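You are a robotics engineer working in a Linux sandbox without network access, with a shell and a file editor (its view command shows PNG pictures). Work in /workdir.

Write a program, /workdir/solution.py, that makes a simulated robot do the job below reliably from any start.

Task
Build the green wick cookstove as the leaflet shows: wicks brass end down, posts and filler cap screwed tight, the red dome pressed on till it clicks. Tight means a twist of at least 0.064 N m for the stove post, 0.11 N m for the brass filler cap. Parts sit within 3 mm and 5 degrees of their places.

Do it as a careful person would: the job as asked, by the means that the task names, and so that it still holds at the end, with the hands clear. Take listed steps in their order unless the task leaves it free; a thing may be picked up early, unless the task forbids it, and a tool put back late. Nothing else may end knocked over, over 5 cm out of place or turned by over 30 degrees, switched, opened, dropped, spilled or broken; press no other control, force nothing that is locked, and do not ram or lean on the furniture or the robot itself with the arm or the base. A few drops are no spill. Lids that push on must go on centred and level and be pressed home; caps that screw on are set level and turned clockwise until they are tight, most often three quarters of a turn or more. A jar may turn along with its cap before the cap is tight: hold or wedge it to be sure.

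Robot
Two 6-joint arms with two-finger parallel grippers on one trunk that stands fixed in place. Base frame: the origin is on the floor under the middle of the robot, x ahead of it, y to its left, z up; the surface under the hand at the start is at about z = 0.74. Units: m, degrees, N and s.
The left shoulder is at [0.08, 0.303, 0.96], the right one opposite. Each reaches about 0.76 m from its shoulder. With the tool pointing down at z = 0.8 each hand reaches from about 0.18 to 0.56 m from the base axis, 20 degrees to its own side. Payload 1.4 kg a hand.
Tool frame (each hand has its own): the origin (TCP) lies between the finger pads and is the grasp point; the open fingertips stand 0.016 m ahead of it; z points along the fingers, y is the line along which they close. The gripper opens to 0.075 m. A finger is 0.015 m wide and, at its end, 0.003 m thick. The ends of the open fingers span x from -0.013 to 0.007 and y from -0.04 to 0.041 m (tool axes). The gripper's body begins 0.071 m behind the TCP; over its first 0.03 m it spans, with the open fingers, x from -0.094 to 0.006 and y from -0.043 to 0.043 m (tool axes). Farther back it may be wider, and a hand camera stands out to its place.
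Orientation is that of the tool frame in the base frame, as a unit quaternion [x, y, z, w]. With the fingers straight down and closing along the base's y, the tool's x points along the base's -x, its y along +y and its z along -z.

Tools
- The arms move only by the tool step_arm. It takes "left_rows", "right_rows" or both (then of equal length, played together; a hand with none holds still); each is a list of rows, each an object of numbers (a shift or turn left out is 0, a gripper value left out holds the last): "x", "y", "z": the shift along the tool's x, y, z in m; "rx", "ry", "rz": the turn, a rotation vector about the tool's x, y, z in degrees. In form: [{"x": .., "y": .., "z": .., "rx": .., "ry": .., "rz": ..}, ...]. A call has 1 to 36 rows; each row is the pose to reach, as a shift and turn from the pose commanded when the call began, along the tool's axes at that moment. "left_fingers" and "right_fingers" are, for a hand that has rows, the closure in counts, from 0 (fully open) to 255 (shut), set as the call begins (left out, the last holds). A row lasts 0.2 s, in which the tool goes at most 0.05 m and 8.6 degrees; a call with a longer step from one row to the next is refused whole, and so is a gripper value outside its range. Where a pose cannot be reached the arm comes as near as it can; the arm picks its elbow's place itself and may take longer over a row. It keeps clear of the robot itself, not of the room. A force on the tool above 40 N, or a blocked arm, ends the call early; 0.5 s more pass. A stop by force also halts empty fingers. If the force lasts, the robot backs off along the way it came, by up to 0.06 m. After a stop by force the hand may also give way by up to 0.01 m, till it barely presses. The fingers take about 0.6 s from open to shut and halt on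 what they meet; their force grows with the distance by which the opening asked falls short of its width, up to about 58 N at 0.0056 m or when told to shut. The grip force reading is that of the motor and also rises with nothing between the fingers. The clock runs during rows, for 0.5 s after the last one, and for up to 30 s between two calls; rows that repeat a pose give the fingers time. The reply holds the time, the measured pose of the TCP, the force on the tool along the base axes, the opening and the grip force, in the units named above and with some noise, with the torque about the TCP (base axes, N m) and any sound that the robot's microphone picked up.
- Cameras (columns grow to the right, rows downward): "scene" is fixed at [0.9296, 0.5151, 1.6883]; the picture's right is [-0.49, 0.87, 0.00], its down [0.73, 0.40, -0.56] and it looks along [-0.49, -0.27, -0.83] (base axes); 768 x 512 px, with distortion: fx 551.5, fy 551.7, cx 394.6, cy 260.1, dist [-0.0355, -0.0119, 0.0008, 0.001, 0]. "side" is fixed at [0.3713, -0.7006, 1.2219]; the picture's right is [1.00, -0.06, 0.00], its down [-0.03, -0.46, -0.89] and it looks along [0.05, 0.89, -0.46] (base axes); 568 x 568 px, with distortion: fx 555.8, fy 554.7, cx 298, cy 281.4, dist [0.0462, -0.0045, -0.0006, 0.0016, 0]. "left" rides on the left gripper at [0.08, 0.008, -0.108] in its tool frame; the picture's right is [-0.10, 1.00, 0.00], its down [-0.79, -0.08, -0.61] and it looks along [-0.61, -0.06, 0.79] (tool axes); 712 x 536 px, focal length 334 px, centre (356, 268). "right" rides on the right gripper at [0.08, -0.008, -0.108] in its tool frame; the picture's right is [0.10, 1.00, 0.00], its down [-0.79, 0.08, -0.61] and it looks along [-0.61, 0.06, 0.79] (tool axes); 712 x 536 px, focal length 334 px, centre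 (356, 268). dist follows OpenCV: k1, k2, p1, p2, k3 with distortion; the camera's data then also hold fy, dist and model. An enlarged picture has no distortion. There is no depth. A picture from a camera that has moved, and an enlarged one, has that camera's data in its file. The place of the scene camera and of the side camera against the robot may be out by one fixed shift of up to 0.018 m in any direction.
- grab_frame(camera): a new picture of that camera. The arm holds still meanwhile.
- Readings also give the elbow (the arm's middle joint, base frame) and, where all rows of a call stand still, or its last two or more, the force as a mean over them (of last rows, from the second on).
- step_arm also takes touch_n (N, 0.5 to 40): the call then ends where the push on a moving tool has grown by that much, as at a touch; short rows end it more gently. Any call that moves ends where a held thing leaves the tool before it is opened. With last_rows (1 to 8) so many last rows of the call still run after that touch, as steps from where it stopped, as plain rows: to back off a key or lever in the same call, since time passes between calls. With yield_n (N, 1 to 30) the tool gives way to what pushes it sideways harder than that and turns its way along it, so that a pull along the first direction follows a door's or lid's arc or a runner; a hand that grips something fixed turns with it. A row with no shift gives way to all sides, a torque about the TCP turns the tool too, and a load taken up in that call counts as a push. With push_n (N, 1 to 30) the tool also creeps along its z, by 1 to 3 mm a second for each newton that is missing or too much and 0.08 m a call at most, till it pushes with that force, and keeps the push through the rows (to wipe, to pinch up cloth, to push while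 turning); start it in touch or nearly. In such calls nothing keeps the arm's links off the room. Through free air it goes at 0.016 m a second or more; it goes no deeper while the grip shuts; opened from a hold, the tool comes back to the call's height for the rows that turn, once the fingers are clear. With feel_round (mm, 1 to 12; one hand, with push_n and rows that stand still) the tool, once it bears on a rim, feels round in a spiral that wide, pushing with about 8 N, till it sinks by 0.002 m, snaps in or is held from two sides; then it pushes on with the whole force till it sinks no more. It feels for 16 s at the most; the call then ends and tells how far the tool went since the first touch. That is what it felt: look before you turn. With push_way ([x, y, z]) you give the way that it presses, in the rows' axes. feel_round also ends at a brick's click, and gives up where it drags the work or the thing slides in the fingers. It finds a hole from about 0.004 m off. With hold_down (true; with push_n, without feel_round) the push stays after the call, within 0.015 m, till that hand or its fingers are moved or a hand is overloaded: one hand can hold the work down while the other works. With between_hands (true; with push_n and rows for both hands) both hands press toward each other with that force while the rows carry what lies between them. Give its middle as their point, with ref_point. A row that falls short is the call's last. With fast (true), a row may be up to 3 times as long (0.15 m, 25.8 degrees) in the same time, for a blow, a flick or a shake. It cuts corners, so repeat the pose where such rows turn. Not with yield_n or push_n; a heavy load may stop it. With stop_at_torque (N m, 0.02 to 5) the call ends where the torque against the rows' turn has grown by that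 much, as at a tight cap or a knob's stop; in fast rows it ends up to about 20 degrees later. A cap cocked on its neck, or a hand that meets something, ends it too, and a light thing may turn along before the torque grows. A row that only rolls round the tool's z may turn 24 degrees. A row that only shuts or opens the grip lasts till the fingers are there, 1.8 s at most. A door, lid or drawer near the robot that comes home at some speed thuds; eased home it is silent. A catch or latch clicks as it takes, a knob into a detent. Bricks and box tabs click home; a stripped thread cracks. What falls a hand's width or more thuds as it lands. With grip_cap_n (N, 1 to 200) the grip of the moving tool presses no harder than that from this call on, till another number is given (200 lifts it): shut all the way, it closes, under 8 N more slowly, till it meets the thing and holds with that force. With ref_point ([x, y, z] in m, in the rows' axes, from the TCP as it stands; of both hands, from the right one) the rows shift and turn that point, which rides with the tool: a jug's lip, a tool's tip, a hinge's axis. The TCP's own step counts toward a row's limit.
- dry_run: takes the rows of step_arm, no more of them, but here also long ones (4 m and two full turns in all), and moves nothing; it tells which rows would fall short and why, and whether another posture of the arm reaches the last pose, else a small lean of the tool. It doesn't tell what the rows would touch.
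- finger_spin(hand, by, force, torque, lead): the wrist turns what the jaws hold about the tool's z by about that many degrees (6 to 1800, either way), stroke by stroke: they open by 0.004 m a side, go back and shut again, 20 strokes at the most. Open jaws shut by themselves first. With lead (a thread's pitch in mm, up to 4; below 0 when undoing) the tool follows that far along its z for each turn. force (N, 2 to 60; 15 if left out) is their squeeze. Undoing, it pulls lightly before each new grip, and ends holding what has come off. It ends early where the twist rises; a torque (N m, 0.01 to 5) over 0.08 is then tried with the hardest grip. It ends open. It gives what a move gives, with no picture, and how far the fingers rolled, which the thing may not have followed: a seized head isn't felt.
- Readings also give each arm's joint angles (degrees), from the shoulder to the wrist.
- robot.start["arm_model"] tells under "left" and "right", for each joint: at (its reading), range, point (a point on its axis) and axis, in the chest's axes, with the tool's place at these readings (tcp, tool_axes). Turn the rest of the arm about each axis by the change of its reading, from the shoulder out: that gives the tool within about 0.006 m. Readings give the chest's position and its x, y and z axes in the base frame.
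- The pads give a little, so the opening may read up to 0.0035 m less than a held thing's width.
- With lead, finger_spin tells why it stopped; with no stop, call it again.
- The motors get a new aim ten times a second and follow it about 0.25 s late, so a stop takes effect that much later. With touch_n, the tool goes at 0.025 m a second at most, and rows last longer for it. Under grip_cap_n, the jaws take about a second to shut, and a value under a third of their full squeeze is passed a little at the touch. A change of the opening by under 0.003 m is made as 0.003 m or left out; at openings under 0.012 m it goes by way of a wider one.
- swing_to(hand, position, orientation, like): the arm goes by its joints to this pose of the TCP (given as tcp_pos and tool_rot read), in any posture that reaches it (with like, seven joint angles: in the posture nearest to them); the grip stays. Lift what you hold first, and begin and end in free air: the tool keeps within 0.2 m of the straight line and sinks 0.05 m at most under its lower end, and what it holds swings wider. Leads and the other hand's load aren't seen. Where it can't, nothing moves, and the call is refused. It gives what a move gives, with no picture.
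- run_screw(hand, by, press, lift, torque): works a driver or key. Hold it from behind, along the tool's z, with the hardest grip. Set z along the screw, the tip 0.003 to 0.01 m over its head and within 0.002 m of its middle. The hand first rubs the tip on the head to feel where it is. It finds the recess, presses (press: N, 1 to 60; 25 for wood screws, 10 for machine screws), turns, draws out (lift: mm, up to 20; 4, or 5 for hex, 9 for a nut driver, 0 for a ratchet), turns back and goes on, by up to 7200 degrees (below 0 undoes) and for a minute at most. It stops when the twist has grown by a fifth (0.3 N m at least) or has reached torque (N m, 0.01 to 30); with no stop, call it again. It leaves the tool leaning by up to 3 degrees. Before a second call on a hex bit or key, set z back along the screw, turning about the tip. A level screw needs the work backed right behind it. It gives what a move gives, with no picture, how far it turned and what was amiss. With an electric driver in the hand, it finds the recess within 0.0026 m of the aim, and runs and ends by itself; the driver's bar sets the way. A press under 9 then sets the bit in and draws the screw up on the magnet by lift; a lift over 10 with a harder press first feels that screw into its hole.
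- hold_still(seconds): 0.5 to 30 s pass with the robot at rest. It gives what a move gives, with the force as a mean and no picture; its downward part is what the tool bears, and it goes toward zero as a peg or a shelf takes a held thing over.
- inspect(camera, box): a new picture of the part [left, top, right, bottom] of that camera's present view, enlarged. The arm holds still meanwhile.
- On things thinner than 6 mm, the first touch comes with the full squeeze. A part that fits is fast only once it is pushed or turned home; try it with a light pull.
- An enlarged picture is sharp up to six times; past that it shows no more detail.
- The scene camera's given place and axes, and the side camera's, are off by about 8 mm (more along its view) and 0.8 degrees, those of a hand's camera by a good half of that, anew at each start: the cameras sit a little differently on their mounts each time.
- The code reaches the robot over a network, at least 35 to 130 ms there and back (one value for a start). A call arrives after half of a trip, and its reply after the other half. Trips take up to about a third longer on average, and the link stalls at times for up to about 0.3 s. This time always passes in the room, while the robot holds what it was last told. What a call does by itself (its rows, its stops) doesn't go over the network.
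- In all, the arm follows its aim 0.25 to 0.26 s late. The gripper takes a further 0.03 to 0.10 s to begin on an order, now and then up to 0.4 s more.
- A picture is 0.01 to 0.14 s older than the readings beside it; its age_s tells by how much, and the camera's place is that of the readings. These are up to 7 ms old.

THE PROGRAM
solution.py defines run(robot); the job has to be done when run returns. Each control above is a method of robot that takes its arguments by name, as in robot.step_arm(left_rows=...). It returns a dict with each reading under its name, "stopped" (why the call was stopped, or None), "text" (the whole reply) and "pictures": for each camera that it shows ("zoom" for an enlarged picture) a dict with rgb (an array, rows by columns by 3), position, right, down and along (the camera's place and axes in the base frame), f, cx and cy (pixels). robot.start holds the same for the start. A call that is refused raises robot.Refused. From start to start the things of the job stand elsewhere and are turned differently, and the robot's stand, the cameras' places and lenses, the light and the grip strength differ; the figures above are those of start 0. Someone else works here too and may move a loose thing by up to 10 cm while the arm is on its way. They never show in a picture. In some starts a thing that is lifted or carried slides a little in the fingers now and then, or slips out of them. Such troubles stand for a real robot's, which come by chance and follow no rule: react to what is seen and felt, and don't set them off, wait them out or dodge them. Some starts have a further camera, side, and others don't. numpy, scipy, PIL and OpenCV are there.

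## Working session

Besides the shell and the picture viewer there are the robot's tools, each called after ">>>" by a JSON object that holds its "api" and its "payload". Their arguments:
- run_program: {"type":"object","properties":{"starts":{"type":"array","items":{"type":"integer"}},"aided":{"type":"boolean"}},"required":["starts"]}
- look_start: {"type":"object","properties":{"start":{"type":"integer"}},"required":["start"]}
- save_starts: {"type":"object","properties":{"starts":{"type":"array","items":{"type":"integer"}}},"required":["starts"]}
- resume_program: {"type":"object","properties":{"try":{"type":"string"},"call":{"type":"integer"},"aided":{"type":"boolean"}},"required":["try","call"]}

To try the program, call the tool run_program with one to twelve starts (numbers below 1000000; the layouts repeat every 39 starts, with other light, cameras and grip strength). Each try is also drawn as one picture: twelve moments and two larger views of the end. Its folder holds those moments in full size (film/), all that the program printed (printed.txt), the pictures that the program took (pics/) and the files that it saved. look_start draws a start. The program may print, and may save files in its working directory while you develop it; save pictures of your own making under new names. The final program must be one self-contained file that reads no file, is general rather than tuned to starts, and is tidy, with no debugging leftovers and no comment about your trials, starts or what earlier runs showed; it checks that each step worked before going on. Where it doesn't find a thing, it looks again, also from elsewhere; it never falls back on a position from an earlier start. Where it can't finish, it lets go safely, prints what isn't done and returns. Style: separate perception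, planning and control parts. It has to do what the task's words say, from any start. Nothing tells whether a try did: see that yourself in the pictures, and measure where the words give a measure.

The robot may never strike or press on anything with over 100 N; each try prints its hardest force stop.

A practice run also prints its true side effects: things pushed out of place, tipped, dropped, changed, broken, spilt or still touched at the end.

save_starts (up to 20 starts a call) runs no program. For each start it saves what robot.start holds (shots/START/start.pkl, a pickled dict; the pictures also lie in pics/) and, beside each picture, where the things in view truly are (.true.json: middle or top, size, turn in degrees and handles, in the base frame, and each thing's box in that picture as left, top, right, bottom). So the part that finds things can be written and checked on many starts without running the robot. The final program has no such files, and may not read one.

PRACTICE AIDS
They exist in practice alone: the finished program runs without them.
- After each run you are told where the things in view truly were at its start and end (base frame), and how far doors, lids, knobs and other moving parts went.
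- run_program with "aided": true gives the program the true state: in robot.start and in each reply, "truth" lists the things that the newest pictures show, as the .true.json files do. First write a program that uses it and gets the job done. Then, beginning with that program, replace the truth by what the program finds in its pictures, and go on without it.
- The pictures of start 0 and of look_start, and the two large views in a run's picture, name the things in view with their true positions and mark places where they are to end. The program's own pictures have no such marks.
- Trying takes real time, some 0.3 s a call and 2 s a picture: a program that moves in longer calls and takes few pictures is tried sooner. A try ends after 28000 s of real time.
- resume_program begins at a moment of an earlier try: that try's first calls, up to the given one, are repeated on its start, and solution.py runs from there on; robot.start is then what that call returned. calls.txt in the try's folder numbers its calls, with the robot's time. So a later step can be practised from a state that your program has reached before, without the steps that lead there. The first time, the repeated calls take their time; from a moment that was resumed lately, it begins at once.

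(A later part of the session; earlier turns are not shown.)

```bash
cd /workdir; cat src/room.py src/planning.py; cat replay.py t47.py t44.py; cat src/exp24.py; cat src/devrec.py
```

```text
from finding import *
import itertools


def balls_along(corners, radius, gap):
    """Balls (x, y, z, radius) along a chain of corners, all in mm."""
    corners = np.array(corners, float)
    points = [np.linspace(a, b, int(np.linalg.norm(b - a) / gap) + 2) for a, b in zip(corners, corners[1:])]
    return np.c_[np.concatenate(points), np.full(sum(map(len, points)), radius)] * MM


@lru_cache(maxsize=None)
def finger_balls(width):
    """Balls that outline the fingers, in the tool's axes, for an opening in whole mm."""
    chains = [([(7, 0, -13), (7, 0, 16), (-5, 0, 16), (-15, 0, 6), (-28, 0, -13)], 3), ([(7, 6.5, -13), (7, 2, 16), (-5, 2, 16), (-28, 4, -13)], 3),
              ([(7, 0, -13), (7, 0, -66)], 7), ([(7, 6.5, -13), (7, 16, -35), (7, 34, -66)], 7),
              ([(-28, 2, -13), (-36, 2, -25), (-80, 5, -66)], 7), ([(-10, 6, -13), (-20, 13, -35), (-45, 28, -66)], 7)]
    one = np.concatenate([balls_along(corners, 0, gap) for corners, gap in chains]) + [0, width * MM / 2, 0, 0]
    return np.r_[one, one * [1, -1, 1, 1]]


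def body_balls():
    """Balls that outline the gripper's rail, motor and camera, in the tool's axes."""
    chains = [balls_along([(-2, -62, z), (-2, 62, z), (-86, 45, z), (-86, -45, z), (-2, -62, z)], 9, 12) for z in (-74, -93)]
    chains += [balls_along([(-44, 0, -95), (-44, 0, -170)], 34, 20), balls_along([(-10, 0, -128), (80, 0, -128)], 12, 14)]
    return np.concatenate(chains + [balls_along([(90, -8, -121), (90, 8, -121)], 24, 20)])


BODY_BALLS = body_balls()
TRUNK = [bulk(0, 820, 895, (35, 0), half=(125, 425)), bulk(45, 895, 1800, (-40, 0))] + [bulk(62, 895, 1020, (60, y)) for y in (-300, 300)]


def carry_balls(t, balls):
    return np.c_[apply(t, balls[:, :3]), balls[:, 3]]


@lru_cache(maxsize=None)
def skin(model):
    """Balls that outline a thing, in its own axes."""
    rings = []
    for x, y, half_x, half_y, _, radius, low, high, turn in model.bulks:
        count = 4 * int(radius / 0.0064 + 1)
        around = np.array([polar(1, a) for a in (np.arange(count) + 0.5) * 360 / count])
        outline = (around * radius + np.sign(around) * (half_x, half_y)) @ rot([0, 0, turn])[:2, :2].T + (x, y)
        rings += [np.c_[outline, np.full(len(outline), z), np.zeros(len(outline))] for z in np.linspace(low, high, int((high - low) / 0.02) + 2)]
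    return np.concatenate(rings)


def outline(thing):
    return apply(thing.pose, skin(thing.model)[:, :3])


def arm_balls(kin, t, width):
    """Balls that outline the hand, the wrist and the forearm when the tool is at t."""
    elbow, pitch, yaw = kin.frames(kin.inverse(t)[0])[0][2:5]
    links = np.r_[np.linspace(elbow, pitch, 7), np.linspace(pitch, yaw, 3)]
    return np.r_[carry_balls(t, np.r_[finger_balls(int(np.ceil(width / MM))), BODY_BALLS]), np.c_[links, np.full(len(links), 0.045)]]


def bulks_at(model, t):
    """The room that a thing takes when it stands upright at pose t."""
    bulks = model.bulks.copy()
    bulks[:, :2] = apply(t, np.c_[bulks[:, :2], np.zeros(len(bulks))])[:, :2]
    bulks[:, 6:8] += t[2, 3]
    bulks[:, 8] += np.radians(bearing(t[:3, 0]))
    return bulks


def gaps(bulks, balls):
    """The distance from each ball to the nearest of the bulks."""
    x, y, half_x, half_y, bore, radius, floor, top, turn = bulks.T[:, :, None]
    dx, dy, c, s = balls[:, 0] - x, balls[:, 1] - y, np.cos(turn), np.sin(turn)
    out = np.hypot(np.maximum(np.abs(c * dx + s * dy) - half_x, 0), np.maximum(np.abs(c * dy - s * dx) - half_y, 0))
    side, over = np.maximum(out - radius, bore - out), np.maximum(floor - balls[:, 2], balls[:, 2] - top)
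    distance = np.hypot(np.maximum(side, 0), np.maximum(over, 0)) + np.minimum(np.maximum(side, over), 0)
    return distance.min(axis=0, initial=1.0) - balls[:, 3]


class Room:
    """The table and whatever stands on it."""
    FAR = 0.05

    def __init__(self, many):
        self.bulks = np.concatenate([np.zeros((0, 9))] + list(many))
        self.extent = np.hypot(self.bulks[:, 2], self.bulks[:, 3]) + self.bulks[:, 5]

    def plus(self, *many):
        return Room([self.bulks, *many])

    def clearance(self, balls, table=True):
        low, high = (balls[:, :3] - balls[:, 3:]).min(axis=0) - self.FAR, (balls[:, :3] + balls[:, 3:]).max(axis=0) + self.FAR
        near = np.all((self.bulks[:, :2] + self.extent[:, None] > low[:2]) & (self.bulks[:, :2] - self.extent[:, None] < high[:2]), axis=1)
        least = min(self.FAR, low[2] + self.FAR - TABLE) if table else self.FAR
        bulks = self.bulks[near & (self.bulks[:, 7] > low[2])]
        return gaps(bulks, balls[balls[:, 2] - balls[:, 3] < bulks[:, 7].max(initial=0) + self.FAR]).min(initial=least)


class Mover:
    """An arm as the planner sees it: its opening and the balls of what it carries, in the tool's axes."""
    CRUISE = 0.125

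    def __init__(self, kin, error, width, load=None):
        self.kin, self.error, self.width, self.load = kin, error, width, load

    def stretch(self, t, margin=3.0):
        """How much more the arm could stretch at this pose (m); below 0 where it cannot take the pose."""
        q, slack = self.kin.inverse(t)
        q, camera = q - self.error, apply(t, CAMERA)
        inside = np.all(q > self.kin.LOW + margin) and np.all(q < self.kin.HIGH - margin) and abs(q[0]) < 100 and q[2] < 150
        clear_of_trunk = np.linalg.norm((camera - self.kin.base)[:2]) > 0.1 + margin / 100 and camera[0] > 0.09 + margin / 50
        return slack if inside and clear_of_trunk else -1.0

    def clearance(self, room, t):
        least = room.clearance(arm_balls(self.kin, t, self.width))
        return least if self.load is None else min(least, room.clearance(carry_balls(t, self.load)))

    def passes(self, room, poses, gap, slack=0.001):
        return all(self.stretch(t) > slack for t in poses) and all(self.clearance(room, t) > gap for t in poses)

    def sweep(self, a, b):
        """Poses from a to b that swing round the shoulder."""
        spoke_a, spoke_b = a[:3, 3] - self.kin.base, b[:3, 3] - self.kin.base
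        about = lambda degrees: pose(self.kin.base) @ pose(axes=rot_z(degrees)) @ pose(-self.kin.base)
        swing = wrap(bearing(spoke_b) - bearing(spoke_a))
        back = about(-swing) @ b
        count = int(max(np.linalg.norm(spoke_b - spoke_a) / 0.02, np.degrees(np.linalg.norm(offset(a, back)[3:])) / 5)) + 1
        return [about(swing * share) @ blend(a, back, share) for share in np.arange(1, count + 1) / count]

    def drawn_in(self, t, height, pull):
        """The pose lifted to that height and drawn toward the shoulder, at least by pull and as far as reach demands."""
        inward = unit((self.kin.base - t[:3, 3]) * [1, 1, 0])
        poses = [pose(inward * d) @ raised(t, max(0.0, height - t[2, 3])) for d in pull + np.arange(0, 0.2, 0.01)]
        t = next((p for p in poses if self.kin.inverse(p)[1] > 0.008), poses[0])
        bent = max(0.0, self.kin.inverse(t)[0][3] - 78) * (self.load is None)
        return t @ pose(axes=rot([0, -np.radians(bent), 0]))

    def column(self, t, height):
        """The highest pose within reach straight above t, up to that height."""
        rises = itertools.takewhile(lambda h: self.stretch(raised(t, h), 1.0) > 0.003, np.arange(0.005, height - t[2, 3], 0.005))
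        return raised(t, max(rises, default=0.0))

    def through(self, stops):
        return [t for a, b in zip(stops, stops[1:]) if not np.allclose(a, b) for t in self.sweep(a, b)] or stops[-1:]

    def detour(self, start, goal, free):
        """Grows trees of random moves from both ends till a free move joins them. Returns the poses on that way, or None."""
        random, trees = np.random.default_rng(0), ([[start]], [[goal]])
        for k in range(900):
            near, far = trees[k % 2], trees[1 - k % 2]
            path = near[random.integers(len(near))]
            shift, (turn, nod) = random.normal([0, 0, 0.015], 0.04), random.normal(0, [14, 0.12])
            t = pose(path[-1][:3, 3] + shift, rot_z(turn) @ path[-1][:3, :3] @ rot([0, nod, 0]))
            if free(self.sweep(path[-1], t)):
                near.append(path + [t])
                other = min(far, key=lambda p: np.linalg.norm((p[-1] - t)[:3, 3]))
                if free(self.sweep(t, other[-1])):
                    rest, stops = (near[-1] + other[::-1])[::-1 if k % 2 else 1][1:], [start]
                    while rest:
                        far = next((i for i in range(len(rest) - 1, 0, -1) if free(self.sweep(stops[-1], rest[i]))), 0)
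                        stops, rest = stops + [rest[far]], rest[far + 1:]
                    return self.through(stops)
        return None

    def route(self, room, start, goal, wander=False):
        """Poses that lead from start to goal clear of everything, or None: up, across and down, or else by any detour."""
        ends = [(t[:3, 3], self.clearance(room, t)) for t in (start, goal)]
        if ends[1][1] <= 0 or self.stretch(goal, 0) <= 0:
            return None

        def free(poses, gap=0.008):
            needed = lambda t: min(gap, *(least - 0.001 + 0.1 * np.linalg.norm(t[:3, 3] - at) for at, least in ends))
            return all(self.stretch(t, 0) > 0 for t in poses) and all(self.clearance(room, t) >= needed(t) for t in poses)

        if wander:
            return self.detour(start, goal, free)
        heights = min(start[2, 3], goal[2, 3]) + np.arange(0, 0.32, 0.03)
        if np.linalg.norm((goal - start)[:2, 3]) > 0.06:
            cruise = TABLE + self.CRUISE + (0 if self.load is None else -np.min(self.load[:, :3] @ goal[2, :3]))
            heights = sorted(heights, key=lambda h: h - cruise if h > cruise else 1 + cruise - h)
        for gap, pull, height in itertools.product((0.015, 0.007), (0.0, 0.06, 0.14), heights):
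            poses = self.through([start, self.column(start, height), self.drawn_in(start, height, pull),
                                  self.drawn_in(goal, height, pull), self.column(goal, height), goal])
            if free(poses, gap):
                return poses
        return None

    def vantages(self, room, point, distance, lean=25, veer=0):
        """Tool poses whose camera shows the point in front of the fingers, those nearest to the wish first."""
        toward = bearing(point - self.kin.base)
        wishes = itertools.product(distance * np.array([1, 1.2, 1.45, 1.8, 2.3]), range(-5, 66, 10), range(-90, 91, 15), (20, 12, 28))
        cost = lambda w: abs(np.log(w[0] / distance)) * 3 + abs(w[1] - lean) / 25 + abs(w[2] - veer) / 35 + abs(w[3] - 20) / 12
        for far, leaning, veering, early in sorted(wishes, key=cost):
            axes = tool_axes(toward + veering, leaning)
            ray = tool_axes(toward + veering, leaning + CAMERA_PITCH - early)[:, 2]
            t = pose(point - far * ray - axes @ CAMERA, axes)
            if self.passes(room, [t], 0.025, 0.006):
                yield t
from room import *
from copy import copy


def turned(t, degrees):
    """The pose turned about its own upright axis."""
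    return t @ pose(axes=rot_z(degrees))


def standing(t):
    """The pose set upright on the table."""
    return pose([t[0, 3], t[1, 3], TABLE], rot_z(bearing(t[:3, 0])))


class Grip:
    """How a part is taken (mm, N). Each spot is a point of the part that comes to lie at the pad's point, and the fingers'
    heading there. The part looks the same after any of the turns."""

    def __init__(self, spots, thickness, opening, force, pad=(0, 0, 0), turns=range(0, 360, 10)):
        self.spots, self.force, self.turns = spots, force, turns
        self.thickness, self.opening, self.pad = thickness * MM, opening * MM, np.array(pad) * MM

    def holds(self, lean):
        """The tool's poses in the part's axes."""
        return [pose(np.array(point) * MM - axes @ self.pad, axes) for *point, heading in self.spots for axes in [tool_axes(heading, lean)]]


TIP, PAD, EDGE, CORNER = (1.5, 0, 10), (0, 0, 6), (5, 0, 6), (5, 0, 14)
GRIPS = {DOME: Grip([(0, 0, 11.5, 0)], 21, 34, 58, TIP),
         CAP: Grip([(0, 0, 11.5, 0)], 28.2, 37, 30, TIP),
         WICK: Grip([(0, 0, 62, 0)], 7.8, 20, 15, PAD),
         INNER: Grip([(0, 0, 57, 0)], 57.4, 70, 20, PAD),
         SPREADER: Grip([(0, 0, 21.5, 0)], 13.8, 28, 25, TIP),
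         OUTER: Grip([(0, side * 46, 75, 0) for side in (1, -1)], 2.5, 14, 58, EDGE),
         POST: Grip([(0, 0, height, 0) for height in (100, 125)], 14, 26, 50),
         SHIELD: Grip([(0, side * 59.2, 90, 0) for side in (1, -1)], 2.5, 14, 58, EDGE),
         RING: Grip([(*polar(54, FINS[0]), 15, FINS[0] + way) for way in (0, 180)], 4.6, 22, 58, TIP, (0, 120, 240))}
# The spots by which heavy or far things are towed over the table.
HITCHES = {TANK: [Grip([(*at, 60.8, heading) for heading in range(0, 360, 15)], thickness, thickness + 14, 58, CORNER)
                  for at, thickness in [(NECK, 20.4), (PEG, 11.7)] + [(stud, 4.9) for stud in STUDS]],
           RING: [Grip([(*polar(94, fin), 15, fin + way)], 4.6, 26, 58, CORNER) for fin in FINS for way in (0, 156, 168, 180, 192, 204)]}


class Seat:
    """A place for a part's foot, on a thing or on the table. Counted from there (mm), the part comes to rest at the height rest,
    meets the seat's mouth at the height depth and is free to go sideways at the height rise. It has that much play."""

    def __init__(self, parent, local, rest=0.0, depth=0.0, rise=30.0, play=2.0):
        self.parent, self.local = parent, local
        self.rest, self.depth, self.rise, self.play = np.array([rest, depth, rise, play]) * MM

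    @property
    def pose(self):
        return self.local if self.parent is None else self.parent.pose @ self.local

    def shifted(self, by):
        """The same seat that far aside (mm)."""
        other = copy(self)
        other.local = self.local @ pose(np.r_[by, 0] * MM)
        return other

    def turn(self, t):
        """How far a part at pose t is turned against the seat."""
        return bearing((inv(self.pose) @ t)[:3, 0])

    def miss(self, t):
        """How far a part at pose t is off the axis and above the seat (m), and how much it tilts (degrees)."""
        d = inv(self.pose) @ t
        return np.hypot(*d[:2, 3]), d[2, 3], np.degrees(np.arccos(min(1.0, d[2, 2])))


# For each part in the leaflet's order: its places on the tank, their height, and rest, depth, rise and play of its seats.
ASSEMBLY = {DOME: ([PEG], 55.3, (3.0, 9, 26, 0.3)),
            CAP: ([NECK], 55.5, (4.0, 11.7, 30, 0.3)),
            WICK: (TUBES, 55, (0, 46, 66, 0.3)),
            INNER: ([(0, 0)], 95, (0, 30, 48, 1.5)),
            SPREADER: ([(0, 0)], 152, (0, 8, 26, 1.5)),
            OUTER: ([(0, 0)], 95, (0, 30, 98, 1.5)),
            POST: (STUDS, 55.3, (2.6, 11.7, 31, 0.3)),
            SHIELD: ([(0, 0)], 95, (0, 6, 128, 1.0)),
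            RING: ([(0, 0)], 197.3, (0, 14, 32, 1.0))}
# For the parts that are screwed on: the twist that counts as tight (N m) and about how far they turn till then (degrees).
THREADS = {CAP: (0.11, 750), POST: (0.064, 1100)}


def seats_on(tank, model):
    places, height, measures = ASSEMBLY[model]
    return [Seat(tank, pose(np.r_[at, height] * MM), *measures) for at in places]


class Reach:
    """Judges where one arm can hold things, among what stands in the room. Costs are infinite for what cannot be done."""
    BEST_LEAN = 17

    def __init__(self, kin, error, room):
        self.kin, self.error, self.room = kin, error, room

    def strain(self, t, rise):
        """The cost of the arm's posture at t and that much above it."""
        mover = Mover(self.kin, self.error, 0)
        slack = min(mover.stretch(t), mover.stretch(raised(t, rise)))
        if slack < 0.003:
            return np.inf
        q = self.kin.inverse(t)[0]
        return (0.012 / slack) ** 2 / 4 + (q[5] / 55) ** 2 + (q[4] / 40) ** 2

    def crowding(self, t, rise, opening):
        """The cost of what stands near the hand at t and on its way up from there, and of what blocks its camera's view."""
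        mover = Mover(self.kin, self.error, opening)
        if mover.clearance(self.room, t) < 0.5 * MM:
            return np.inf
        least = min(mover.clearance(self.room, raised(t, h)) for h in np.arange(0.005, rise + 0.02, 0.02))
        sightline = np.c_[np.linspace(apply(t, CAMERA) + 0.015 * UP, t[:3, 3], 12)[:-3], np.zeros(9)]
        return np.inf if least < 1.5 * MM else (4 * MM / least) ** 2 + 1.5 * (self.room.clearance(sightline) < 0.004)

    def best(self, poses, rise, opening):
        """The least cost among the poses, and that pose."""
        best = np.inf, None
        for strain, t in sorted(((self.strain(t, rise), t) for t in poses), key=lambda option: option[0]):
            if strain >= best[0]:
                break
            best = min(best, (strain + self.crowding(t, rise, opening), t), key=lambda option: option[0])
        return best

    def at(self, part, hold, grip, rise):
        """The least cost of having that hold on a part at that pose, and the tool's pose."""
        return self.best([turned(part, turn) @ hold for turn in grip.turns], rise, grip.opening)

    def carry(self, grip, stations):
        """The cheapest hold that serves at all stations (a part's pose and the rise from it): the cost and the tool's poses."""
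        best = np.inf, None
        for lean in sorted(range(0, 80, 4), key=lambda lean: abs(lean - self.BEST_LEAN)):
            for hold in grip.holds(lean):
                cost, poses = ((lean - self.BEST_LEAN) / 18) ** 2, []
                for part, rise in stations:
                    more, t = self.at(part, hold, grip, rise) if cost < best[0] else (np.inf, None)
                    cost, poses = cost + more, poses + [t]
                best = min(best, (cost, poses), key=lambda option: option[0])
        return best

    def grasps(self, part, grip):
        """The holds that can be had on a thing as it stands, each with its cost."""
        options = [(((lean - self.BEST_LEAN) / 18) ** 2 + self.strain(part @ hold, 0.03), hold) for lean in range(11, 72, 4) for hold in grip.holds(lean)]
        return [(cost, hold) for strain, hold in options if strain < np.inf
                for cost in [strain + self.crowding(part @ hold, 0.03, grip.opening) / 4] if cost < np.inf]

    def stroke(self, part, hold, opening, most=120):
        """The widest turn about a standing part's axis that the hold allows: the turns at its start and at its clockwise end."""
        turns = np.arange(-120, 121, 5) + wrap(bearing(part[:3, 3] - self.kin.base) + 90 - bearing((part @ hold)[:3, 1]))
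        free = [self.strain(t, 0.005) < 5 and self.crowding(t, 0, opening) < 2 for turn in turns for t in [turned(part, turn) @ hold]]
        runs = [list(run) for ok, run in itertools.groupby(range(len(turns)), free.__getitem__) if ok]
        run = turns[max(runs, key=len)] if runs else turns[:1]
        spare = max(0, run[-1] - run[0] - most) / 2
        return run[-1] - spare, run[0] + spare

    def twist(self, part, grip):
        """The best hold for screwing a standing part: its cost, the hold, and the turns at the start and the end of a stroke."""
        options = [(1.8 * lean + end - start, hold, start, end) for lean in range(14, 56, 5) for hold in grip.holds(lean)
                   for start, end in [self.stroke(part, hold, grip.opening)]]
        return min(options, key=lambda option: option[0] + 1e3 * (option[2] - option[3] < 20))
# replay.py RUN : replays a logged run with its own program (RUN/solution.py) and dumps all Eyes.fit inputs to RUN/fits.pkl
import sys,os,glob,json,pickle,re,numpy as np
from PIL import Image
def load(run,src=None):
    run=os.path.abspath(run); os.makedirs('/tmp/rp',exist_ok=True); os.chdir('/tmp/rp')
    S=type(sys)('sol'); sys.modules['sol']=S
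    exec(compile(open(src or run+'/solution.py').read(),src or run+'/solution.py','exec'),S.__dict__)
    log=[l for l in pickle.load(open(run+'/log.pkl','rb')) if l[0]!='note']; files={}
    for f in glob.glob(run+'/pics/*.json'):
        d=json.load(open(f)); files[(tuple(d['position']),tuple(d['along']),d['f'],d['cx'],d['age_s'])]=f.replace('.json','.png')
    class R:
        Refused=KeyboardInterrupt; n=0; last={}
        start=pickle.load(open('/workdir/shots/%s/start.pkl'%re.search(r'start(\d+)',run)[1],'rb')) if not os.path.exists(run+'/start.pkl') else pickle.load(open(run+'/start.pkl','rb'))
        def __getattr__(s,name):
            def call(**kw):
                nm,k,r,p=log[s.n]; s.n+=1; assert nm==name,(s.n,nm,name)
                P={}
                for c,d in p.items():
                    f=files[(tuple(d['position']),tuple(d['along']),d['f'],d['cx'],d['age_s'])]
                    P[c]=dict(d,rgb=np.array(Image.open(f).convert('RGB'))); s.last[id(P[c]['rgb'])]=f
                return dict(r,pictures=P)
            return call
    return S,R()
if __name__=='__main__':
    run=os.path.abspath(sys.argv[1]); S,r=load(run); S.debug=lambda *a:None; D=[]
    models={id(m.solids):m.name for m in vars(S).values() if isinstance(m,S.Model)}; hs=S.hand_solids
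    def hand(w): s=hs(w); models[id(s)]=w; return s
    S.hand_solids=hand; fit0=S.Eyes.fit
    def fit(e,view,thing,more=0.0):
        t,c=e.belief.relative(thing,view.frame); f=fit0(e,view,thing,more)
        D.append(dict(n=r.n,file=r.last[id(view.picture.rgb)],name=thing.model.name,t=t,cov=c+more+S.spread(.3,.1),held=isinstance(thing.parent,S.Tool),
             others=[(models[id(s)],p) for s,p in e.screens(view,thing.model,thing.pose,[thing])],fit=f.pose,score=f.score,count=f.count))
        return f
    S.Eyes.fit=fit
    try: (S.test if hasattr(S,"test") else S.run)(r)
    except Exception as e: print('ended',repr(e)[:100])
    print(r.n,len(D)); pickle.dump(D,open(run+'/fits.pkl','wb'))
import replay,numpy as np,sys,pickle
run=sys.argv[1]
S,r=replay.load(run); S.debug=lambda *a:None; S.dev=lambda *a:None
j=S.Job(r); j.cell.survey(); c=j.cell
L=pickle.load(open('/workdir/v/layouts.pkl','rb'))[int(run.split('start')[1])%39]
for t in c.eyes.things:
    if t.model.name in L and t.parent is None: print(t.model.name,(t.pose-L[t.model.name])[:3,3]*1e3)
for a in c.arms: print(a.side,a.tool.lasting,S.offset(a.mount,a.camera.local)*S.U,'tcp err',(a.pose-a.read)[:3,3]*1e3)
from dv import *
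from parts import *
np.set_printoptions(precision=1,suppress=True,linewidth=200)
K={s:Kinematics(s) for s in ('left','right')}
R=[]
for run in sorted(glob.glob('runs/02[79]_*')+glob.glob('runs/03[12]_*')):
    log=pickle.load(open(run+'/log.pkl','rb')); last={}; first=0; prev={}
    for nm,kw,r,p in log:
        if p:
            d=list(p.values())[0]; last[kw['camera']]=d
        if nm=='note' and kw=='observe' and r['score']>.6 and r['n']>35 and r['name'] in('tank','wick block','post block','outer sleeve','heat shield','pot ring','inner sleeve'):
            s=min(last,key=lambda s:np.linalg.norm(last[s]['position']-r['camera'][:3,3])); t=campose(last[s])@inv(K[s].camera_mount()); q,sl=K[s].inverse(t)
            a,b=r['camera']@r['expect'],r['camera']@r['fit']; d=rot_z(-q[0])@(b-a)[:3,3]*1e3; w=rot_z(-q[0])@np.degrees(rotvec(b[:3,:3]@a[:3,:3].T))
            if r['name'] in('tank','wick block','post block'): R.append((sl*1e3,run[5:],r['n'],s[0],r['name'][:5],q,d,w))
R.sort(key=lambda r:r[0])
for r in R[:45]: print('%.1f'%r[0],*r[1:])
for lo,hi in((0,5),(5,10),(10,20),(20,40),(40,80),(80,400)):
    D=np.array([np.r_[r[6],r[7]] for r in R if lo<=r[0]<hi]); print(lo,hi,len(D),'mean',D.mean(0),'rms',np.sqrt((D**2).mean(0)))
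def test(robot):
    job = Job(robot); cell = job.cell
    cell.survey()
    for arm in cell.arms[::-1]:
        cell.park(cell.partner(arm))
        dev('ERR', arm.side, arm.tool.lasting)
        for lean, z in ((22, 0.99),):
            toward = bearing(cell.tank.pose[:3, 3] - arm.kin.base)
            at = lambda d: pose([*(arm.kin.base[:2] + polar(d, toward)), z], tool_axes(toward, lean))
            far = lambda slack: max(d for d in np.arange(0.3, 0.7, 0.0005) if arm.kin.inverse(arm.as_read(at(d)))[1] > slack and arm.kin.inverse(at(d))[1] > 0.0003)
            cell.travel(arm, [at(far(0.06))])
            for slack in (0.04, 0.025, 0.016, 0.011, 0.007, 0.004, 0.002, 0.007, 0.016, 0.04, 0.003):
                arm.go(at(far(slack)))
                for rows in (0, 4, 12) if slack in (0.007, 0.002, 0.003) else (4,):
                    if rows: arm.play([arm.command] * rows)
                    arm.rested = True
                    view = cell.eyes.view(arm)
                    f = cell.eyes.fit(view, cell.tank, spread(8, 2))
                    true = cell.tank.pose @ inv(f.pose) @ inv(arm.camera.local)
                    r = rot_z(-toward)
                    dev('slack %4.1f rows %2d' % (slack * 1e3, rows), 'cmd', arm.kin.inverse(arm.command)[0][1:4], 'read', arm.tool.q[1:4], 'true', arm.kin.inverse(true)[0][1:4], 'tcp err', r @ (true - arm.pose)[:3, 3] * 1e3,
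                        r @ np.degrees(rotvec(true[:3, :3] @ arm.pose[:3, :3].T)), '%.2f' % f.score, f.count)
import pickle as _pickle, time as _time, traceback as _tb
np.set_printoptions(precision=2, suppress=True, linewidth=220)
U = np.r_[[1e3] * 3, [57.3] * 3]
REC = None
T0 = _time.time()
_DEV = open('dev.txt', 'w')


def dev(*a):
    print(*a, file=_DEV, flush=True)


class Recorder:
    """Development only: logs every call."""
    def __init__(self, robot):
        global REC
        REC = self
        self._r = robot
        self.start = robot.start
        self.Refused = robot.Refused
        self.log = []
        self.n = 0
        self.truth = robot.start.get('truth', [])

    def __getattr__(self, name):
        if name.startswith('_'): raise AttributeError(name)
        f = getattr(self._r, name)
        def call(**kw):
            r = f(**kw)
            self.n += 1
            self.truth = r.get('truth', self.truth)
            self.log.append((name, kw, {k: v for k, v in r.items() if k != 'pictures'},
                             {c: {k: v for k, v in p.items() if k != 'rgb'} for c, p in r.get('pictures', {}).items()}))
            return r
        return call

    def note(self, tag, data):
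        self.log.append(('note', tag, data, None))

    def save(self):
        with open('log.pkl', 'wb') as f:
            _pickle.dump(self.log, f)


def extra(A):
    return [l for l in A.text.split('\n') if not l.startswith(('left_', 'right_', 'chest', 'clock', 'left joints', 'right joints'))]


def debug(tag, *a):
    n = '[%d %.0f %.0f]' % (REC.n, _time.process_time(), _time.time() - T0) if REC else ''
    if tag == 'observe':
        thing, view, fit = a
        t = inv(view.camera) @ thing.pose
        dev(n, 'obs', thing.model.name, 'f%.0f' % view.picture.f, 'score %.2f n%d' % (fit.score, fit.count), offset(t, fit.pose) * U)
        if REC: REC.note('observe', dict(n=REC.n, name=thing.model.name, expect=t, fit=fit.pose, score=fit.score, camera=view.camera, screens=[s[1] for s in view.screens]))
    elif tag == 'fingers':
        dev(n, 'fingers %.2f' % a[2].score, a[2].pose[:3, 3] * 1e3)
    elif tag == 'search':
        dev(n, 'search', a[0].name, ' | '.join('%.2f %.2f (%.0f %.0f)' % (o[0], r[1], *r[2][:2, 3] * 1e3) for o, r in zip(a[1], a[2])))
    elif tag == 'travel':
        if a[2] is None:
            dev(n, 'NO ROUTE', a[0].side, a[0].pose[:3, 3], a[1][:3, 3])
            if REC: checkpoint('noroute', (a[3], a[0], a[1]), 'nr_')
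    elif tag == 'arm':
        A, t = a[1], a[2] if len(a) > 2 else None
        dev(n, a[0], 'w%.1f' % (A.width * 1e3), 'F', A.force, 'T', A.torque, '' if t is None else np.r_[A.pose[:3, 3] - t[:3, 3], rotvec(A.pose[:3, :3] @ t[:3, :3].T)] * U, A.stopped or '', extra(A) or '')
    elif tag == 'rel':
        A, seat = a[1], a[2]; p = A.load.pose
        dev(n, a[0], 'miss', np.r_[p[:3, 3] - seat.pose[:3, 3], p[:2, 2]] * U[:5], 'F', A.force, 'w%.1f' % (A.width * 1e3), (A.stopped or '')[:60], extra(A) or '')
    elif tag == 'checkpoint':
        if REC: checkpoint(a[0], a[1])
    elif tag == 'truth':
        if REC and REC.truth: dev(n, 'truth', [(t['name'], t['centre'], t['yaw'], t['tilt']) for t in REC.truth if 'tank' in t['name'] or a[0].split()[-1] in t['name'] and t['centre'][2] > 0.79 and a[0] != 'wick'])
    else:
        dev(n, tag, *a)


def checkpoint(name, state, stem='ck_'):
    """Development only: saves the program's state, to resume from this call."""
    class P(_pickle.Pickler):
        def persistent_id(self, o):
            if o is REC: return 'robot'
            if isinstance(o, Model): return 'model:' + o.name
            if isinstance(o, Grip): return 'grip:' + next(m.name for m, g in GRIPS.items() if g is o)
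            if isinstance(o, type) and globals().get(o.__name__) is o and o.__module__ == Cell.__module__: return 'class:' + o.__name__
    with open(stem + '%d.pkl' % REC.n, 'wb') as f: P(f).dump((REC.n, state))
    dev('CHECKPOINT', name, REC.n)


def restore(path):
    models = {m.name: m for m in globals().values() if isinstance(m, Model)}
    class Un(_pickle.Unpickler):
        def persistent_load(self, k):
            return REC if k == 'robot' else models[k[6:]] if k[:6] == 'model:' else GRIPS[models[k[5:]]] if k[:5] == 'grip:' else globals()[k[6:]]
    n, state = Un(open(path, 'rb')).load()
    if REC: REC.n = n
    return state
```

```bash
cd /workdir; ls runs | tail -40; cat dv.py | head -40; for d in runs/033*; do echo $d; grep -E "^(ERR|slack)" $d/dev.txt | cut -c1-200 | head -42; done | head -90
```

```text
012_start0
013_start0
014_start0
015_start0
016_start0
017_start0
018_start0
019_start0
020_start0
021_start0
022_start0
023_start0
024_start1
024_start30
024_start33
024_start36
025_start30
025_start33
026_start30
026_start33
027_start0
027_start21
028_start1
028_start2
029_start3
029_start4
030_start10
030_start11
030_start12
030_start15
030_start17
030_start5
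030_start6
030_start9
031_start12
031_start6
032_start12
032_start6
033_start12
033_start33
import sys; sys.path.insert(0,'/workdir/src')
import json,glob,pickle,cv2,numpy as np
from PIL import Image
from kin import *
np.set_printoptions(precision=4,suppress=True,linewidth=200)
def loadpic(f):
    d=json.load(open(f.replace('.png','.json'))); d['rgb']=np.array(Image.open(f).convert('RGB')); return d
def campose(d):
    A=np.array([d['right'],d['down'],d['along']]).T; u,_,v=np.linalg.svd(A); return pose(d['position'],u@v)
def proj(d,T,P):
    c=apply(inv(T),P); return c[...,:2]/c[...,2:]*d['f']+[d['cx'],d['cy']]
def holes(rgb):
    g=rgb.astype(np.float32); v=g.max(2)
    brass=((g[...,0]-g[...,2])>0.5*g[...,0])&(g[...,0]>70)
    n,lab,st,ce=cv2.connectedComponentsWithStats((v<50).astype(np.uint8))
    out=[]
    for i in range(1,n):
        if 15<st[i,4]<3000:
            m=(lab==i).astype(np.uint8); ring=cv2.dilate(m,np.ones((5,5)))>cv2.dilate(m,np.ones((3,3)))
            if brass[ring].mean()>0.4: out.append((*ce[i],st[i,4]))
    return np.array(out)
def views(run):
    """(tag, side, q, picture) of each full hand picture of a survey"""
    log=pickle.load(open(run+'/log.pkl','rb')); out=[]
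    files={}
    for f in glob.glob(run+'/pics/*.json'):
        d=json.load(open(f)); files[(tuple(d['position']),tuple(d['along']),d['f'],d['cx'],d['age_s'])]=f.replace('.json','.png')
    tag=None
    for name,kw,r,p in log:
        if name=='note':
            if kw=='view': tag=r
            continue
        if 'left_tcp_pos' in r: last=r
        for c,d in p.items():
            f=files.get((tuple(d['position']),tuple(d['along']),d['f'],d['cx'],d['age_s']))
            out.append(dict(tag=tag,cam=kw.get('camera'),kind=c,r=last,file=f,d=d))
    return out
from vision import *
def draw(pic,items,scale=1,rgb=None):
    im=cv2.resize(pic.rgb if rgb is None else rgb,None,fx=scale,fy=scale,interpolation=cv2.INTER_CUBIC)
runs/033_start12
ERR right [ 0.76  0.54 -0.41  2.03 -0.16  2.37]
slack 40.0 rows  4 cmd [32.99 59.33 63.38] read [32.45 59.99 62.6 ] true [33.17 59.46 64.79] tcp err [ 0.26  1.12 -0.58] [0.04 0.09 0.04] 0.72 517
slack 25.0 rows  4 cmd [38.87 49.71 67.14] read [37.97 50.78 66.29] true [38.69 50.3  68.45] tcp err [ 0.14  1.28 -0.97] [0.01 0.14 0.05] 0.73 528
slack 16.0 rows  4 cmd [43.   42.61 70.13] read [41.99 44.   69.  ] true [42.77 43.42 71.17] tcp err [ 0.35  1.22 -1.08] [-0.04  0.12 -0.06] 0.73 534
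slack 11.0 rows  4 cmd [45.81 37.6  72.34] read [45.06 38.48 71.45] true [45.78 38.03 73.55] tcp err [ 0.21  0.85 -1.26] [-0.01  0.14 -0.02] 0.73 531
slack  7.0 rows  0 cmd [48.34 32.99 74.44] read [47.12 34.95 72.97] true [47.64 34.89 74.84] tcp err [ 0.02  1.37 -1.32] [-0.04  0.1   0.03] 0.74 533
slack  7.0 rows  4 cmd [48.34 32.99 74.44] read [47.15 34.88 72.99] true [47.74 34.69 74.93] tcp err [ 0.1   1.36 -1.42] [-0.03  0.12  0.05] 0.73 533
slack  7.0 rows 12 cmd [48.34 32.99 74.44] read [47.17 34.84 73.  ] true [47.8  34.57 75.  ] tcp err [ 0.08  1.25 -1.37] [-0.02  0.14  0.01] 0.74 533
slack  4.0 rows  4 cmd [50.79 28.39 76.58] read [49.31 30.86 74.7 ] true [49.63 31.18 76.43] tcp err [-0.36  0.52 -1.25] [ 0.01  0.12 -0.03] 0.73 534
slack  2.0 rows  0 cmd [53.15 23.86 78.76] read [51.73 26.21 76.97] true [51.22 28.26 77.8 ] tcp err [-1.    0.79 -1.91] [-0.04  0.15 -0.07] 0.74 533
slack  2.0 rows  4 cmd [53.15 23.86 78.76] read [51.73 26.18 76.98] true [51.35 27.99 77.95] tcp err [-0.95  0.73 -1.97] [-0.05  0.18 -0.05] 0.73 533
slack  2.0 rows 12 cmd [53.15 23.86 78.76] read [51.77 26.1  77.01] true [51.37 27.93 77.98] tcp err [-1.04  0.75 -1.95] [-0.05  0.19 -0.02] 0.73 533
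slack  7.0 rows  0 cmd [48.34 32.99 74.45] read [47.81 34.2  74.09] true [48.41 34.26 75.92] tcp err [-0.17  0.48 -2.57] [ 0.02  0.28 -0.02] 0.73 546
slack  7.0 rows  4 cmd [48.34 32.99 74.45] read [47.83 34.2  74.1 ] true [48.53 34.02 76.08] tcp err [-0.1   0.49 -2.42] [-0.01  0.3  -0.02] 0.73 546
slack  7.0 rows 12 cmd [48.34 32.99 74.45] read [47.79 34.24 74.09] true [48.41 34.22 75.96] tcp err [-0.14  0.35 -2.39] [ 0.02  0.27 -0.03] 0.73 546
slack 16.0 rows  4 cmd [43.   42.62 70.16] read [42.75 43.16 70.12] true [43.68 42.45 72.4 ] tcp err [ 0.17  1.27 -1.81] [-0.02  0.29  0.  ] 0.73 534
slack 40.0 rows  4 cmd [33.01 59.36 63.43] read [32.75 59.81 63.38] true [33.57 59.29 65.54] tcp err [ 0.07  1.46 -1.71] [0.04 0.28 0.08] 0.72 519
slack  3.0 rows  0 cmd [51.64 26.78 77.38] read [49.51 30.88 74.61] true [50.05 32.26 76.45] tcp err [-3.59  1.39 -8.73] [-0.01  1.59  0.04] 0.72 548
slack  3.0 rows  4 cmd [51.64 26.78 77.38] read [50.38 28.9  75.71] true [50.47 29.71 77.21] tcp err [-0.85  1.37 -1.76] [-0.02  0.23  0.02] 0.73 534
slack  3.0 rows 12 cmd [51.64 26.78 77.38] read [50.39 28.86 75.71] true [50.35 29.94 77.05] tcp err [-0.92  1.15 -1.82] [0.01 0.21 0.03] 0.74 534
ERR left [0.05 0.38 0.19 3.48 1.97 0.2 ]
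slack 40.0 rows  4 cmd [32.88 59.24 61.8 ] read [33.01 58.88 61.78] true [33.15 59.45 65.12] tcp err [-0.65  0.56 -0.06] [ 0.03 -0.03  0.16] 0.77 538
slack 25.0 rows  4 cmd [38.69 49.74 65.49] read [38.88 49.25 65.45] true [38.66 50.55 68.41] tcp err [-1.37  0.82 -0.42] [-0.03 -0.05  0.18] 0.79 520
slack 16.0 rows  4 cmd [42.96 42.41 68.55] read [43.28 41.73 68.7 ] true [42.62 43.91 71.25] tcp err [-2.15  1.16 -0.72] [ 0.04 -0.01  0.2 ] 0.80 525
slack 11.0 rows  4 cmd [45.73 37.48 70.72] read [45.74 37.48 70.35] true [44.44 40.93 72.27] tcp err [-3.1   1.25 -1.15] [ 0.04 -0.    0.19] 0.80 524
slack  7.0 rows  0 cmd [48.2  32.97 72.76] read [48.31 32.81 72.62] true [46.06 38.42 73.52] tcp err [-4.64  1.01 -2.81] [0.03 0.19 0.18] 0.81 529
slack  7.0 rows  4 cmd [48.2  32.97 72.76] read [48.32 32.69 72.63] true [45.96 38.37 73.4 ] tcp err [-4.31  1.   -2.07] [0.03 0.02 0.2 ] 0.80 524
slack  7.0 rows 12 cmd [48.2  32.97 72.76] read [48.36 32.58 72.66] true [45.98 38.33 73.41] tcp err [-4.38  0.95 -2.26] [0.04 0.05 0.19] 0.81 524
slack  4.0 rows  4 cmd [50.57 28.55 74.82] read [50.38 28.75 74.45] true [46.12 38.35 73.17] tcp err [-6.36  0.9  -3.48] [ 0.02 -0.02  0.21] 0.81 525
slack  2.0 rows  0 cmd [52.77 24.33 76.83] read [52.83 24.41 75.22] true [46.05 40.74 71.22] tcp err [-13.03   0.85 -13.  ] [0.01 1.47 0.16] 0.81 531
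slack  2.0 rows  4 cmd [52.77 24.33 76.83] read [52.73 24.37 75.07] true [44.75 41.54 69.85] tcp err [-10.77   0.98  -6.15] [ 0.02 -0.1   0.18] 0.81 502
slack  2.0 rows 12 cmd [52.77 24.33 76.83] read [52.81 24.2  75.13] true [44.77 41.5  69.86] tcp err [-10.86   1.    -6.13] [ 0.01 -0.09  0.16] 0.81 502
slack  7.0 rows  0 cmd [48.2  32.97 72.77] read [49.38 31.48 74.45] true [45.35 37.78 73.44] tcp err [ 0.78  0.33 10.43] [ 0.04 -2.81  0.15] 0.82 506
slack  7.0 rows  4 cmd [48.2  32.97 72.77] read [48.81 32.22 73.67] true [46.35 38.25 74.29] tcp err [-4.66  0.79 -2.83] [0.01 0.13 0.16] 0.80 532
slack  7.0 rows 12 cmd [48.2  32.97 72.77] read [48.84 32.14 73.72] true [46.33 38.29 74.27] tcp err [-4.69  0.72 -2.91] [0.01 0.12 0.15] 0.81 532
slack 16.0 rows  4 cmd [42.95 42.41 68.57] read [43.53 41.68 69.45] true [42.92 43.98 71.92] tcp err [-2.23  0.34 -1.71] [0.02 0.1  0.11] 0.78 527
slack 40.0 rows  4 cmd [32.87 59.24 61.83] read [33.4  58.73 62.4 ] true [33.64 59.31 65.7 ] tcp err [-0.58  0.12 -0.81] [-0.    0.06  0.09] 0.78 546
slack  3.0 rows  0 cmd [51.81 26.19 75.95] read [51.85 25.41 75.69] true [47.42 38.26 74.01] tcp err [-12.56   0.81 -17.32] [0.03 2.68 0.2 ] 0.80 538
slack  3.0 rows  4 cmd [51.81 26.19 75.95] read [52.19 25.27 76.08] true [46.21 39.69 73.  ] tcp err [-11.64   0.76 -11.06] [0.03 1.31 0.16] 0.79 537
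slack  3.0 rows 12 cmd [51.81 26.19 75.95] read [52.09 25.24 75.89] true [45.17 40.2  71.9 ] tcp err [-9.71  0.93 -5.17] [ 0.06 -0.01  0.17] 0.82 521
runs/033_start33
ERR right [ 1.75 -0.14 -0.13 -2.24 -1.43 -2.72]
slack 40.0 rows  4 cmd [33.54 59.32 67.66] read [33.09 60.11 66.97] true [32.93 60.05 64.58] tcp err [ 0.32  0.05 -0.05] [-0.08 -0.09 -0.  ] 0.78 545
slack 25.0 rows  4 cmd [39.38 49.76 71.38] read [38.91 50.37 70.86] true [38.64 50.46 68.43] tcp err [-0.02 -0.09  0.  ] [-0.07 -0.08 -0.08] 0.77 547
slack 16.0 rows  4 cmd [43.47 42.73 74.32] read [42.45 43.99 73.66] true [42.1  44.35 71.06] tcp err [-0.03  0.18 -0.4 ] [-0.06 -0.08  0.  ] 0.78 543
slack 11.0 rows  4 cmd [46.24 37.8  76.48] read [45.23 39.42 75.48] true [44.68 40.16 72.67] tcp err [-0.24 -0.38 -0.53] [-0.08 -0.1  -0.07] 0.80 535
slack  7.0 rows  0 cmd [49.02 32.72 78.78] read [47.54 35.24 77.41] true [46.93 36.12 74.55] tcp err [-0.33  0.52 -0.61] [-0.08 -0.07  0.01] 0.78 534
slack  7.0 rows  4 cmd [49.02 32.72 78.78] read [47.52 35.26 77.39] true [46.99 35.99 74.62] tcp err [-0.27  0.53 -0.59] [-0.07 -0.05 -0.  ] 0.78 534
slack  7.0 rows 12 cmd [49.02 32.72 78.78] read [47.49 35.35 77.34] true [46.87 36.27 74.43] tcp err [-0.28  0.51 -0.65] [-0.08 -0.08 -0.  ] 0.79 534
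slack  4.0 rows  4 cmd [51.47 28.12 80.92] read [51.35 27.93 81.37] true [50.06 30.36 77.7 ] tcp err [-0.79  0.15 -1.49] [-0.07 -0.02 -0.04] 0.80 536
slack  2.0 rows  0 cmd [53.29 24.65 82.58] read [52.65 25.48 82.44] true [50.73 29.13 78.16] tcp err [-1.21 -0.91 -1.51] [-0.06 -0.04 -0.12] 0.80 534
slack  2.0 rows  4 cmd [53.29 24.65 82.58] read [52.69 25.41 82.5 ] true [50.72 29.18 78.13] tcp err [-1.21 -0.9  -1.65] [-0.05 -0.04 -0.1 ] 0.80 535
slack  2.0 rows 12 cmd [53.29 24.65 82.58] read [52.68 25.46 82.48] true [50.77 29.12 78.19] tcp err [-1.22 -0.99 -1.62] [-0.04 -0.03 -0.08] 0.79 535
slack  7.0 rows  0 cmd [49.02 32.72 78.78] read [48.94 32.87 78.42] true [47.83 35.84 74.98] tcp err [-3.51 -0.77 -6.22] [-0.07  0.94 -0.12] 0.78 543
slack  7.0 rows  4 cmd [49.02 32.72 78.78] read [48.74 33.35 78.26] true [48.08 34.49 75.26] tcp err [-0.37 -0.58 -1.31] [-0.07  0.   -0.05] 0.79 538
slack  7.0 rows 12 cmd [49.02 32.72 78.78] read [48.75 33.25 78.28] true [48.11 34.36 75.31] tcp err [-0.38 -0.6  -1.23] [-0.04  0.   -0.03] 0.80 537
slack 16.0 rows  4 cmd [43.47 42.73 74.32] read [43.2  43.36 74.19] true [42.86 43.82 71.55] tcp err [-0.15 -0.75 -1.02] [-0.04 -0.   -0.09] 0.77 551
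slack 40.0 rows  4 cmd [33.54 59.32 67.66] read [33.82 59.03 67.63] true [33.79 58.8  65.37] tcp err [ 0.44 -1.18 -0.3 ] [-0.06 -0.   -0.09] 0.77 546
slack  3.0 rows  0 cmd [52.32 26.51 81.69] read [50.82 29.87 80.65] true [50.9  26.39 78.82] tcp err [ 6.15 -1.22 14.17] [-0.02 -2.71 -0.09] 0.79 516
slack  3.0 rows  4 cmd [52.32 26.51 81.69] read [51.14 28.87 80.99] true [50.1  30.79 77.62] tcp err [-0.7  -0.49 -1.5 ] [-0.09  0.02 -0.04] 0.79 540
slack  3.0 rows 12 cmd [52.32 26.51 81.69] read [51.09 28.96 80.96] true [49.99 31.01 77.51] tcp err [-0.74 -0.51 -1.5 ] [-0.1   0.01 -0.03] 0.79 540
ERR left [ 1.88  0.32  0.    1.34 -0.55  1.13]
slack 40.0 rows  4 cmd [33.09 59.21 64.05] read [32.72 60.16 62.92] true [33.05 60.12 64.41] tcp err [-0.48 -0.59 -0.16] [ 0.09  0.13 -0.12] 0.83 497
slack 25.0 rows  4 cmd [38.93 49.64 67.77] read [38.35 50.9  66.67] true [38.56 51.18 67.95] tcp err [-0.64 -0.65 -0.58] [ 0.09  0.11 -0.09] 0.87 464
slack 16.0 rows  4 cmd [43.02 42.6  70.72] read [42.57 43.41 69.92] true [42.62 43.99 71.08] tcp err [-0.98 -0.7  -0.58] [ 0.1   0.12 -0.1 ] 0.87 419
slack 11.0 rows  4 cmd [45.79 37.67 72.88] read [45.6  38.03 72.28] true [45.64 38.67 73.4 ] tcp err [-0.89 -0.26 -0.74] [ 0.09  0.13 -0.06] 0.88 385
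slack  7.0 rows  0 cmd [48.26 33.16 74.91] read [47.97 33.81 74.25] true [47.93 34.67 75.26] tcp err [-0.97  0.44 -1.04] [0.12 0.17 0.03] 0.87 368
slack  7.0 rows  4 cmd [48.26 33.16 74.91] read [47.98 33.84 74.26] true [47.74 35.09 75.03] tcp err [-1.05  0.4  -1.08] [0.11 0.11 0.04] 0.87 369
slack  7.0 rows 12 cmd [48.26 33.16 74.91] read [47.99 33.89 74.24] true [47.79 35.06 75.07] tcp err [-1.06  0.32 -1.05] [0.11 0.13 0.04] 0.88 373
slack  4.0 rows  4 cmd [50.63 28.74 76.97] read [49.67 30.52 75.72] true [49.33 31.96 76.37] tcp err [-0.97  0.33 -0.96] [0.1  0.09 0.04] 0.88 348
slack  2.0 rows  0 cmd [52.83 24.52 78.98] read [51.93 26.27 77.73] true [51.04 28.79 77.86] tcp err [-1.44  0.19 -0.97] [0.11 0.09 0.03] 0.89 339
slack  2.0 rows  4 cmd [52.83 24.52 78.98] read [51.93 26.34 77.72] true [51.11 28.74 77.91] tcp err [-1.4   0.25 -1.09] [0.11 0.12 0.02] 0.88 339
slack  2.0 rows 12 cmd [52.83 24.52 78.98] read [51.97 26.29 77.76] true [51.06 28.9  77.83] tcp err [-1.41  0.18 -1.22] [0.11 0.11 0.03] 0.87 340
slack  7.0 rows  0 cmd [48.26 33.16 74.92] read [48.42 33.16 75.27] true [48.71 33.62 76.49] tcp err [-0.64 -0.26 -1.88] [ 0.13  0.3  -0.01] 0.88 391
slack  7.0 rows  4 cmd [48.26 33.16 74.92] read [48.4  33.23 75.26] true [48.67 33.69 76.47] tcp err [-0.61 -0.17 -1.77] [ 0.1   0.28 -0.02] 0.87 393
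slack  7.0 rows 12 cmd [48.26 33.16 74.92] read [48.42 33.18 75.29] true [48.63 33.73 76.45] tcp err [-0.66 -0.23 -1.76] [ 0.12  0.27 -0.02] 0.87 392
slack 16.0 rows  4 cmd [43.02 42.6  70.72] read [43.64 41.95 71.26] true [43.88 42.38 72.5 ] tcp err [-0.77  0.12 -1.44] [0.1  0.24 0.01] 0.87 440
slack 40.0 rows  4 cmd [33.08 59.19 64.06] read [33.36 59.23 64.2 ] true [33.75 59.31 65.6 ] tcp err [-0.44 -1.11 -1.07] [ 0.09  0.21 -0.14] 0.82 512
slack  3.0 rows  0 cmd [51.87 26.37 78.1 ] read [53.05 24.45 78.42] true [52.21 28.17 78.5 ] tcp err [-3.9  -2.1  -7.07] [ 0.11  1.29 -0.18] 0.88 375
slack  3.0 rows  4 cmd [51.87 26.37 78.1 ] read [53.08 24.15 78.54] true [51.57 27.95 78.02] tcp err [-1.85 -1.83 -1.26] [ 0.09  0.1  -0.19] 0.88 332
slack  3.0 rows 12 cmd [51.87 26.37 78.1 ] read [53.08 24.15 78.52] true [51.58 27.93 78.01] tcp err [-1.83 -1.85 -1.29] [ 0.1   0.11 -0.19] 0.88 332
```

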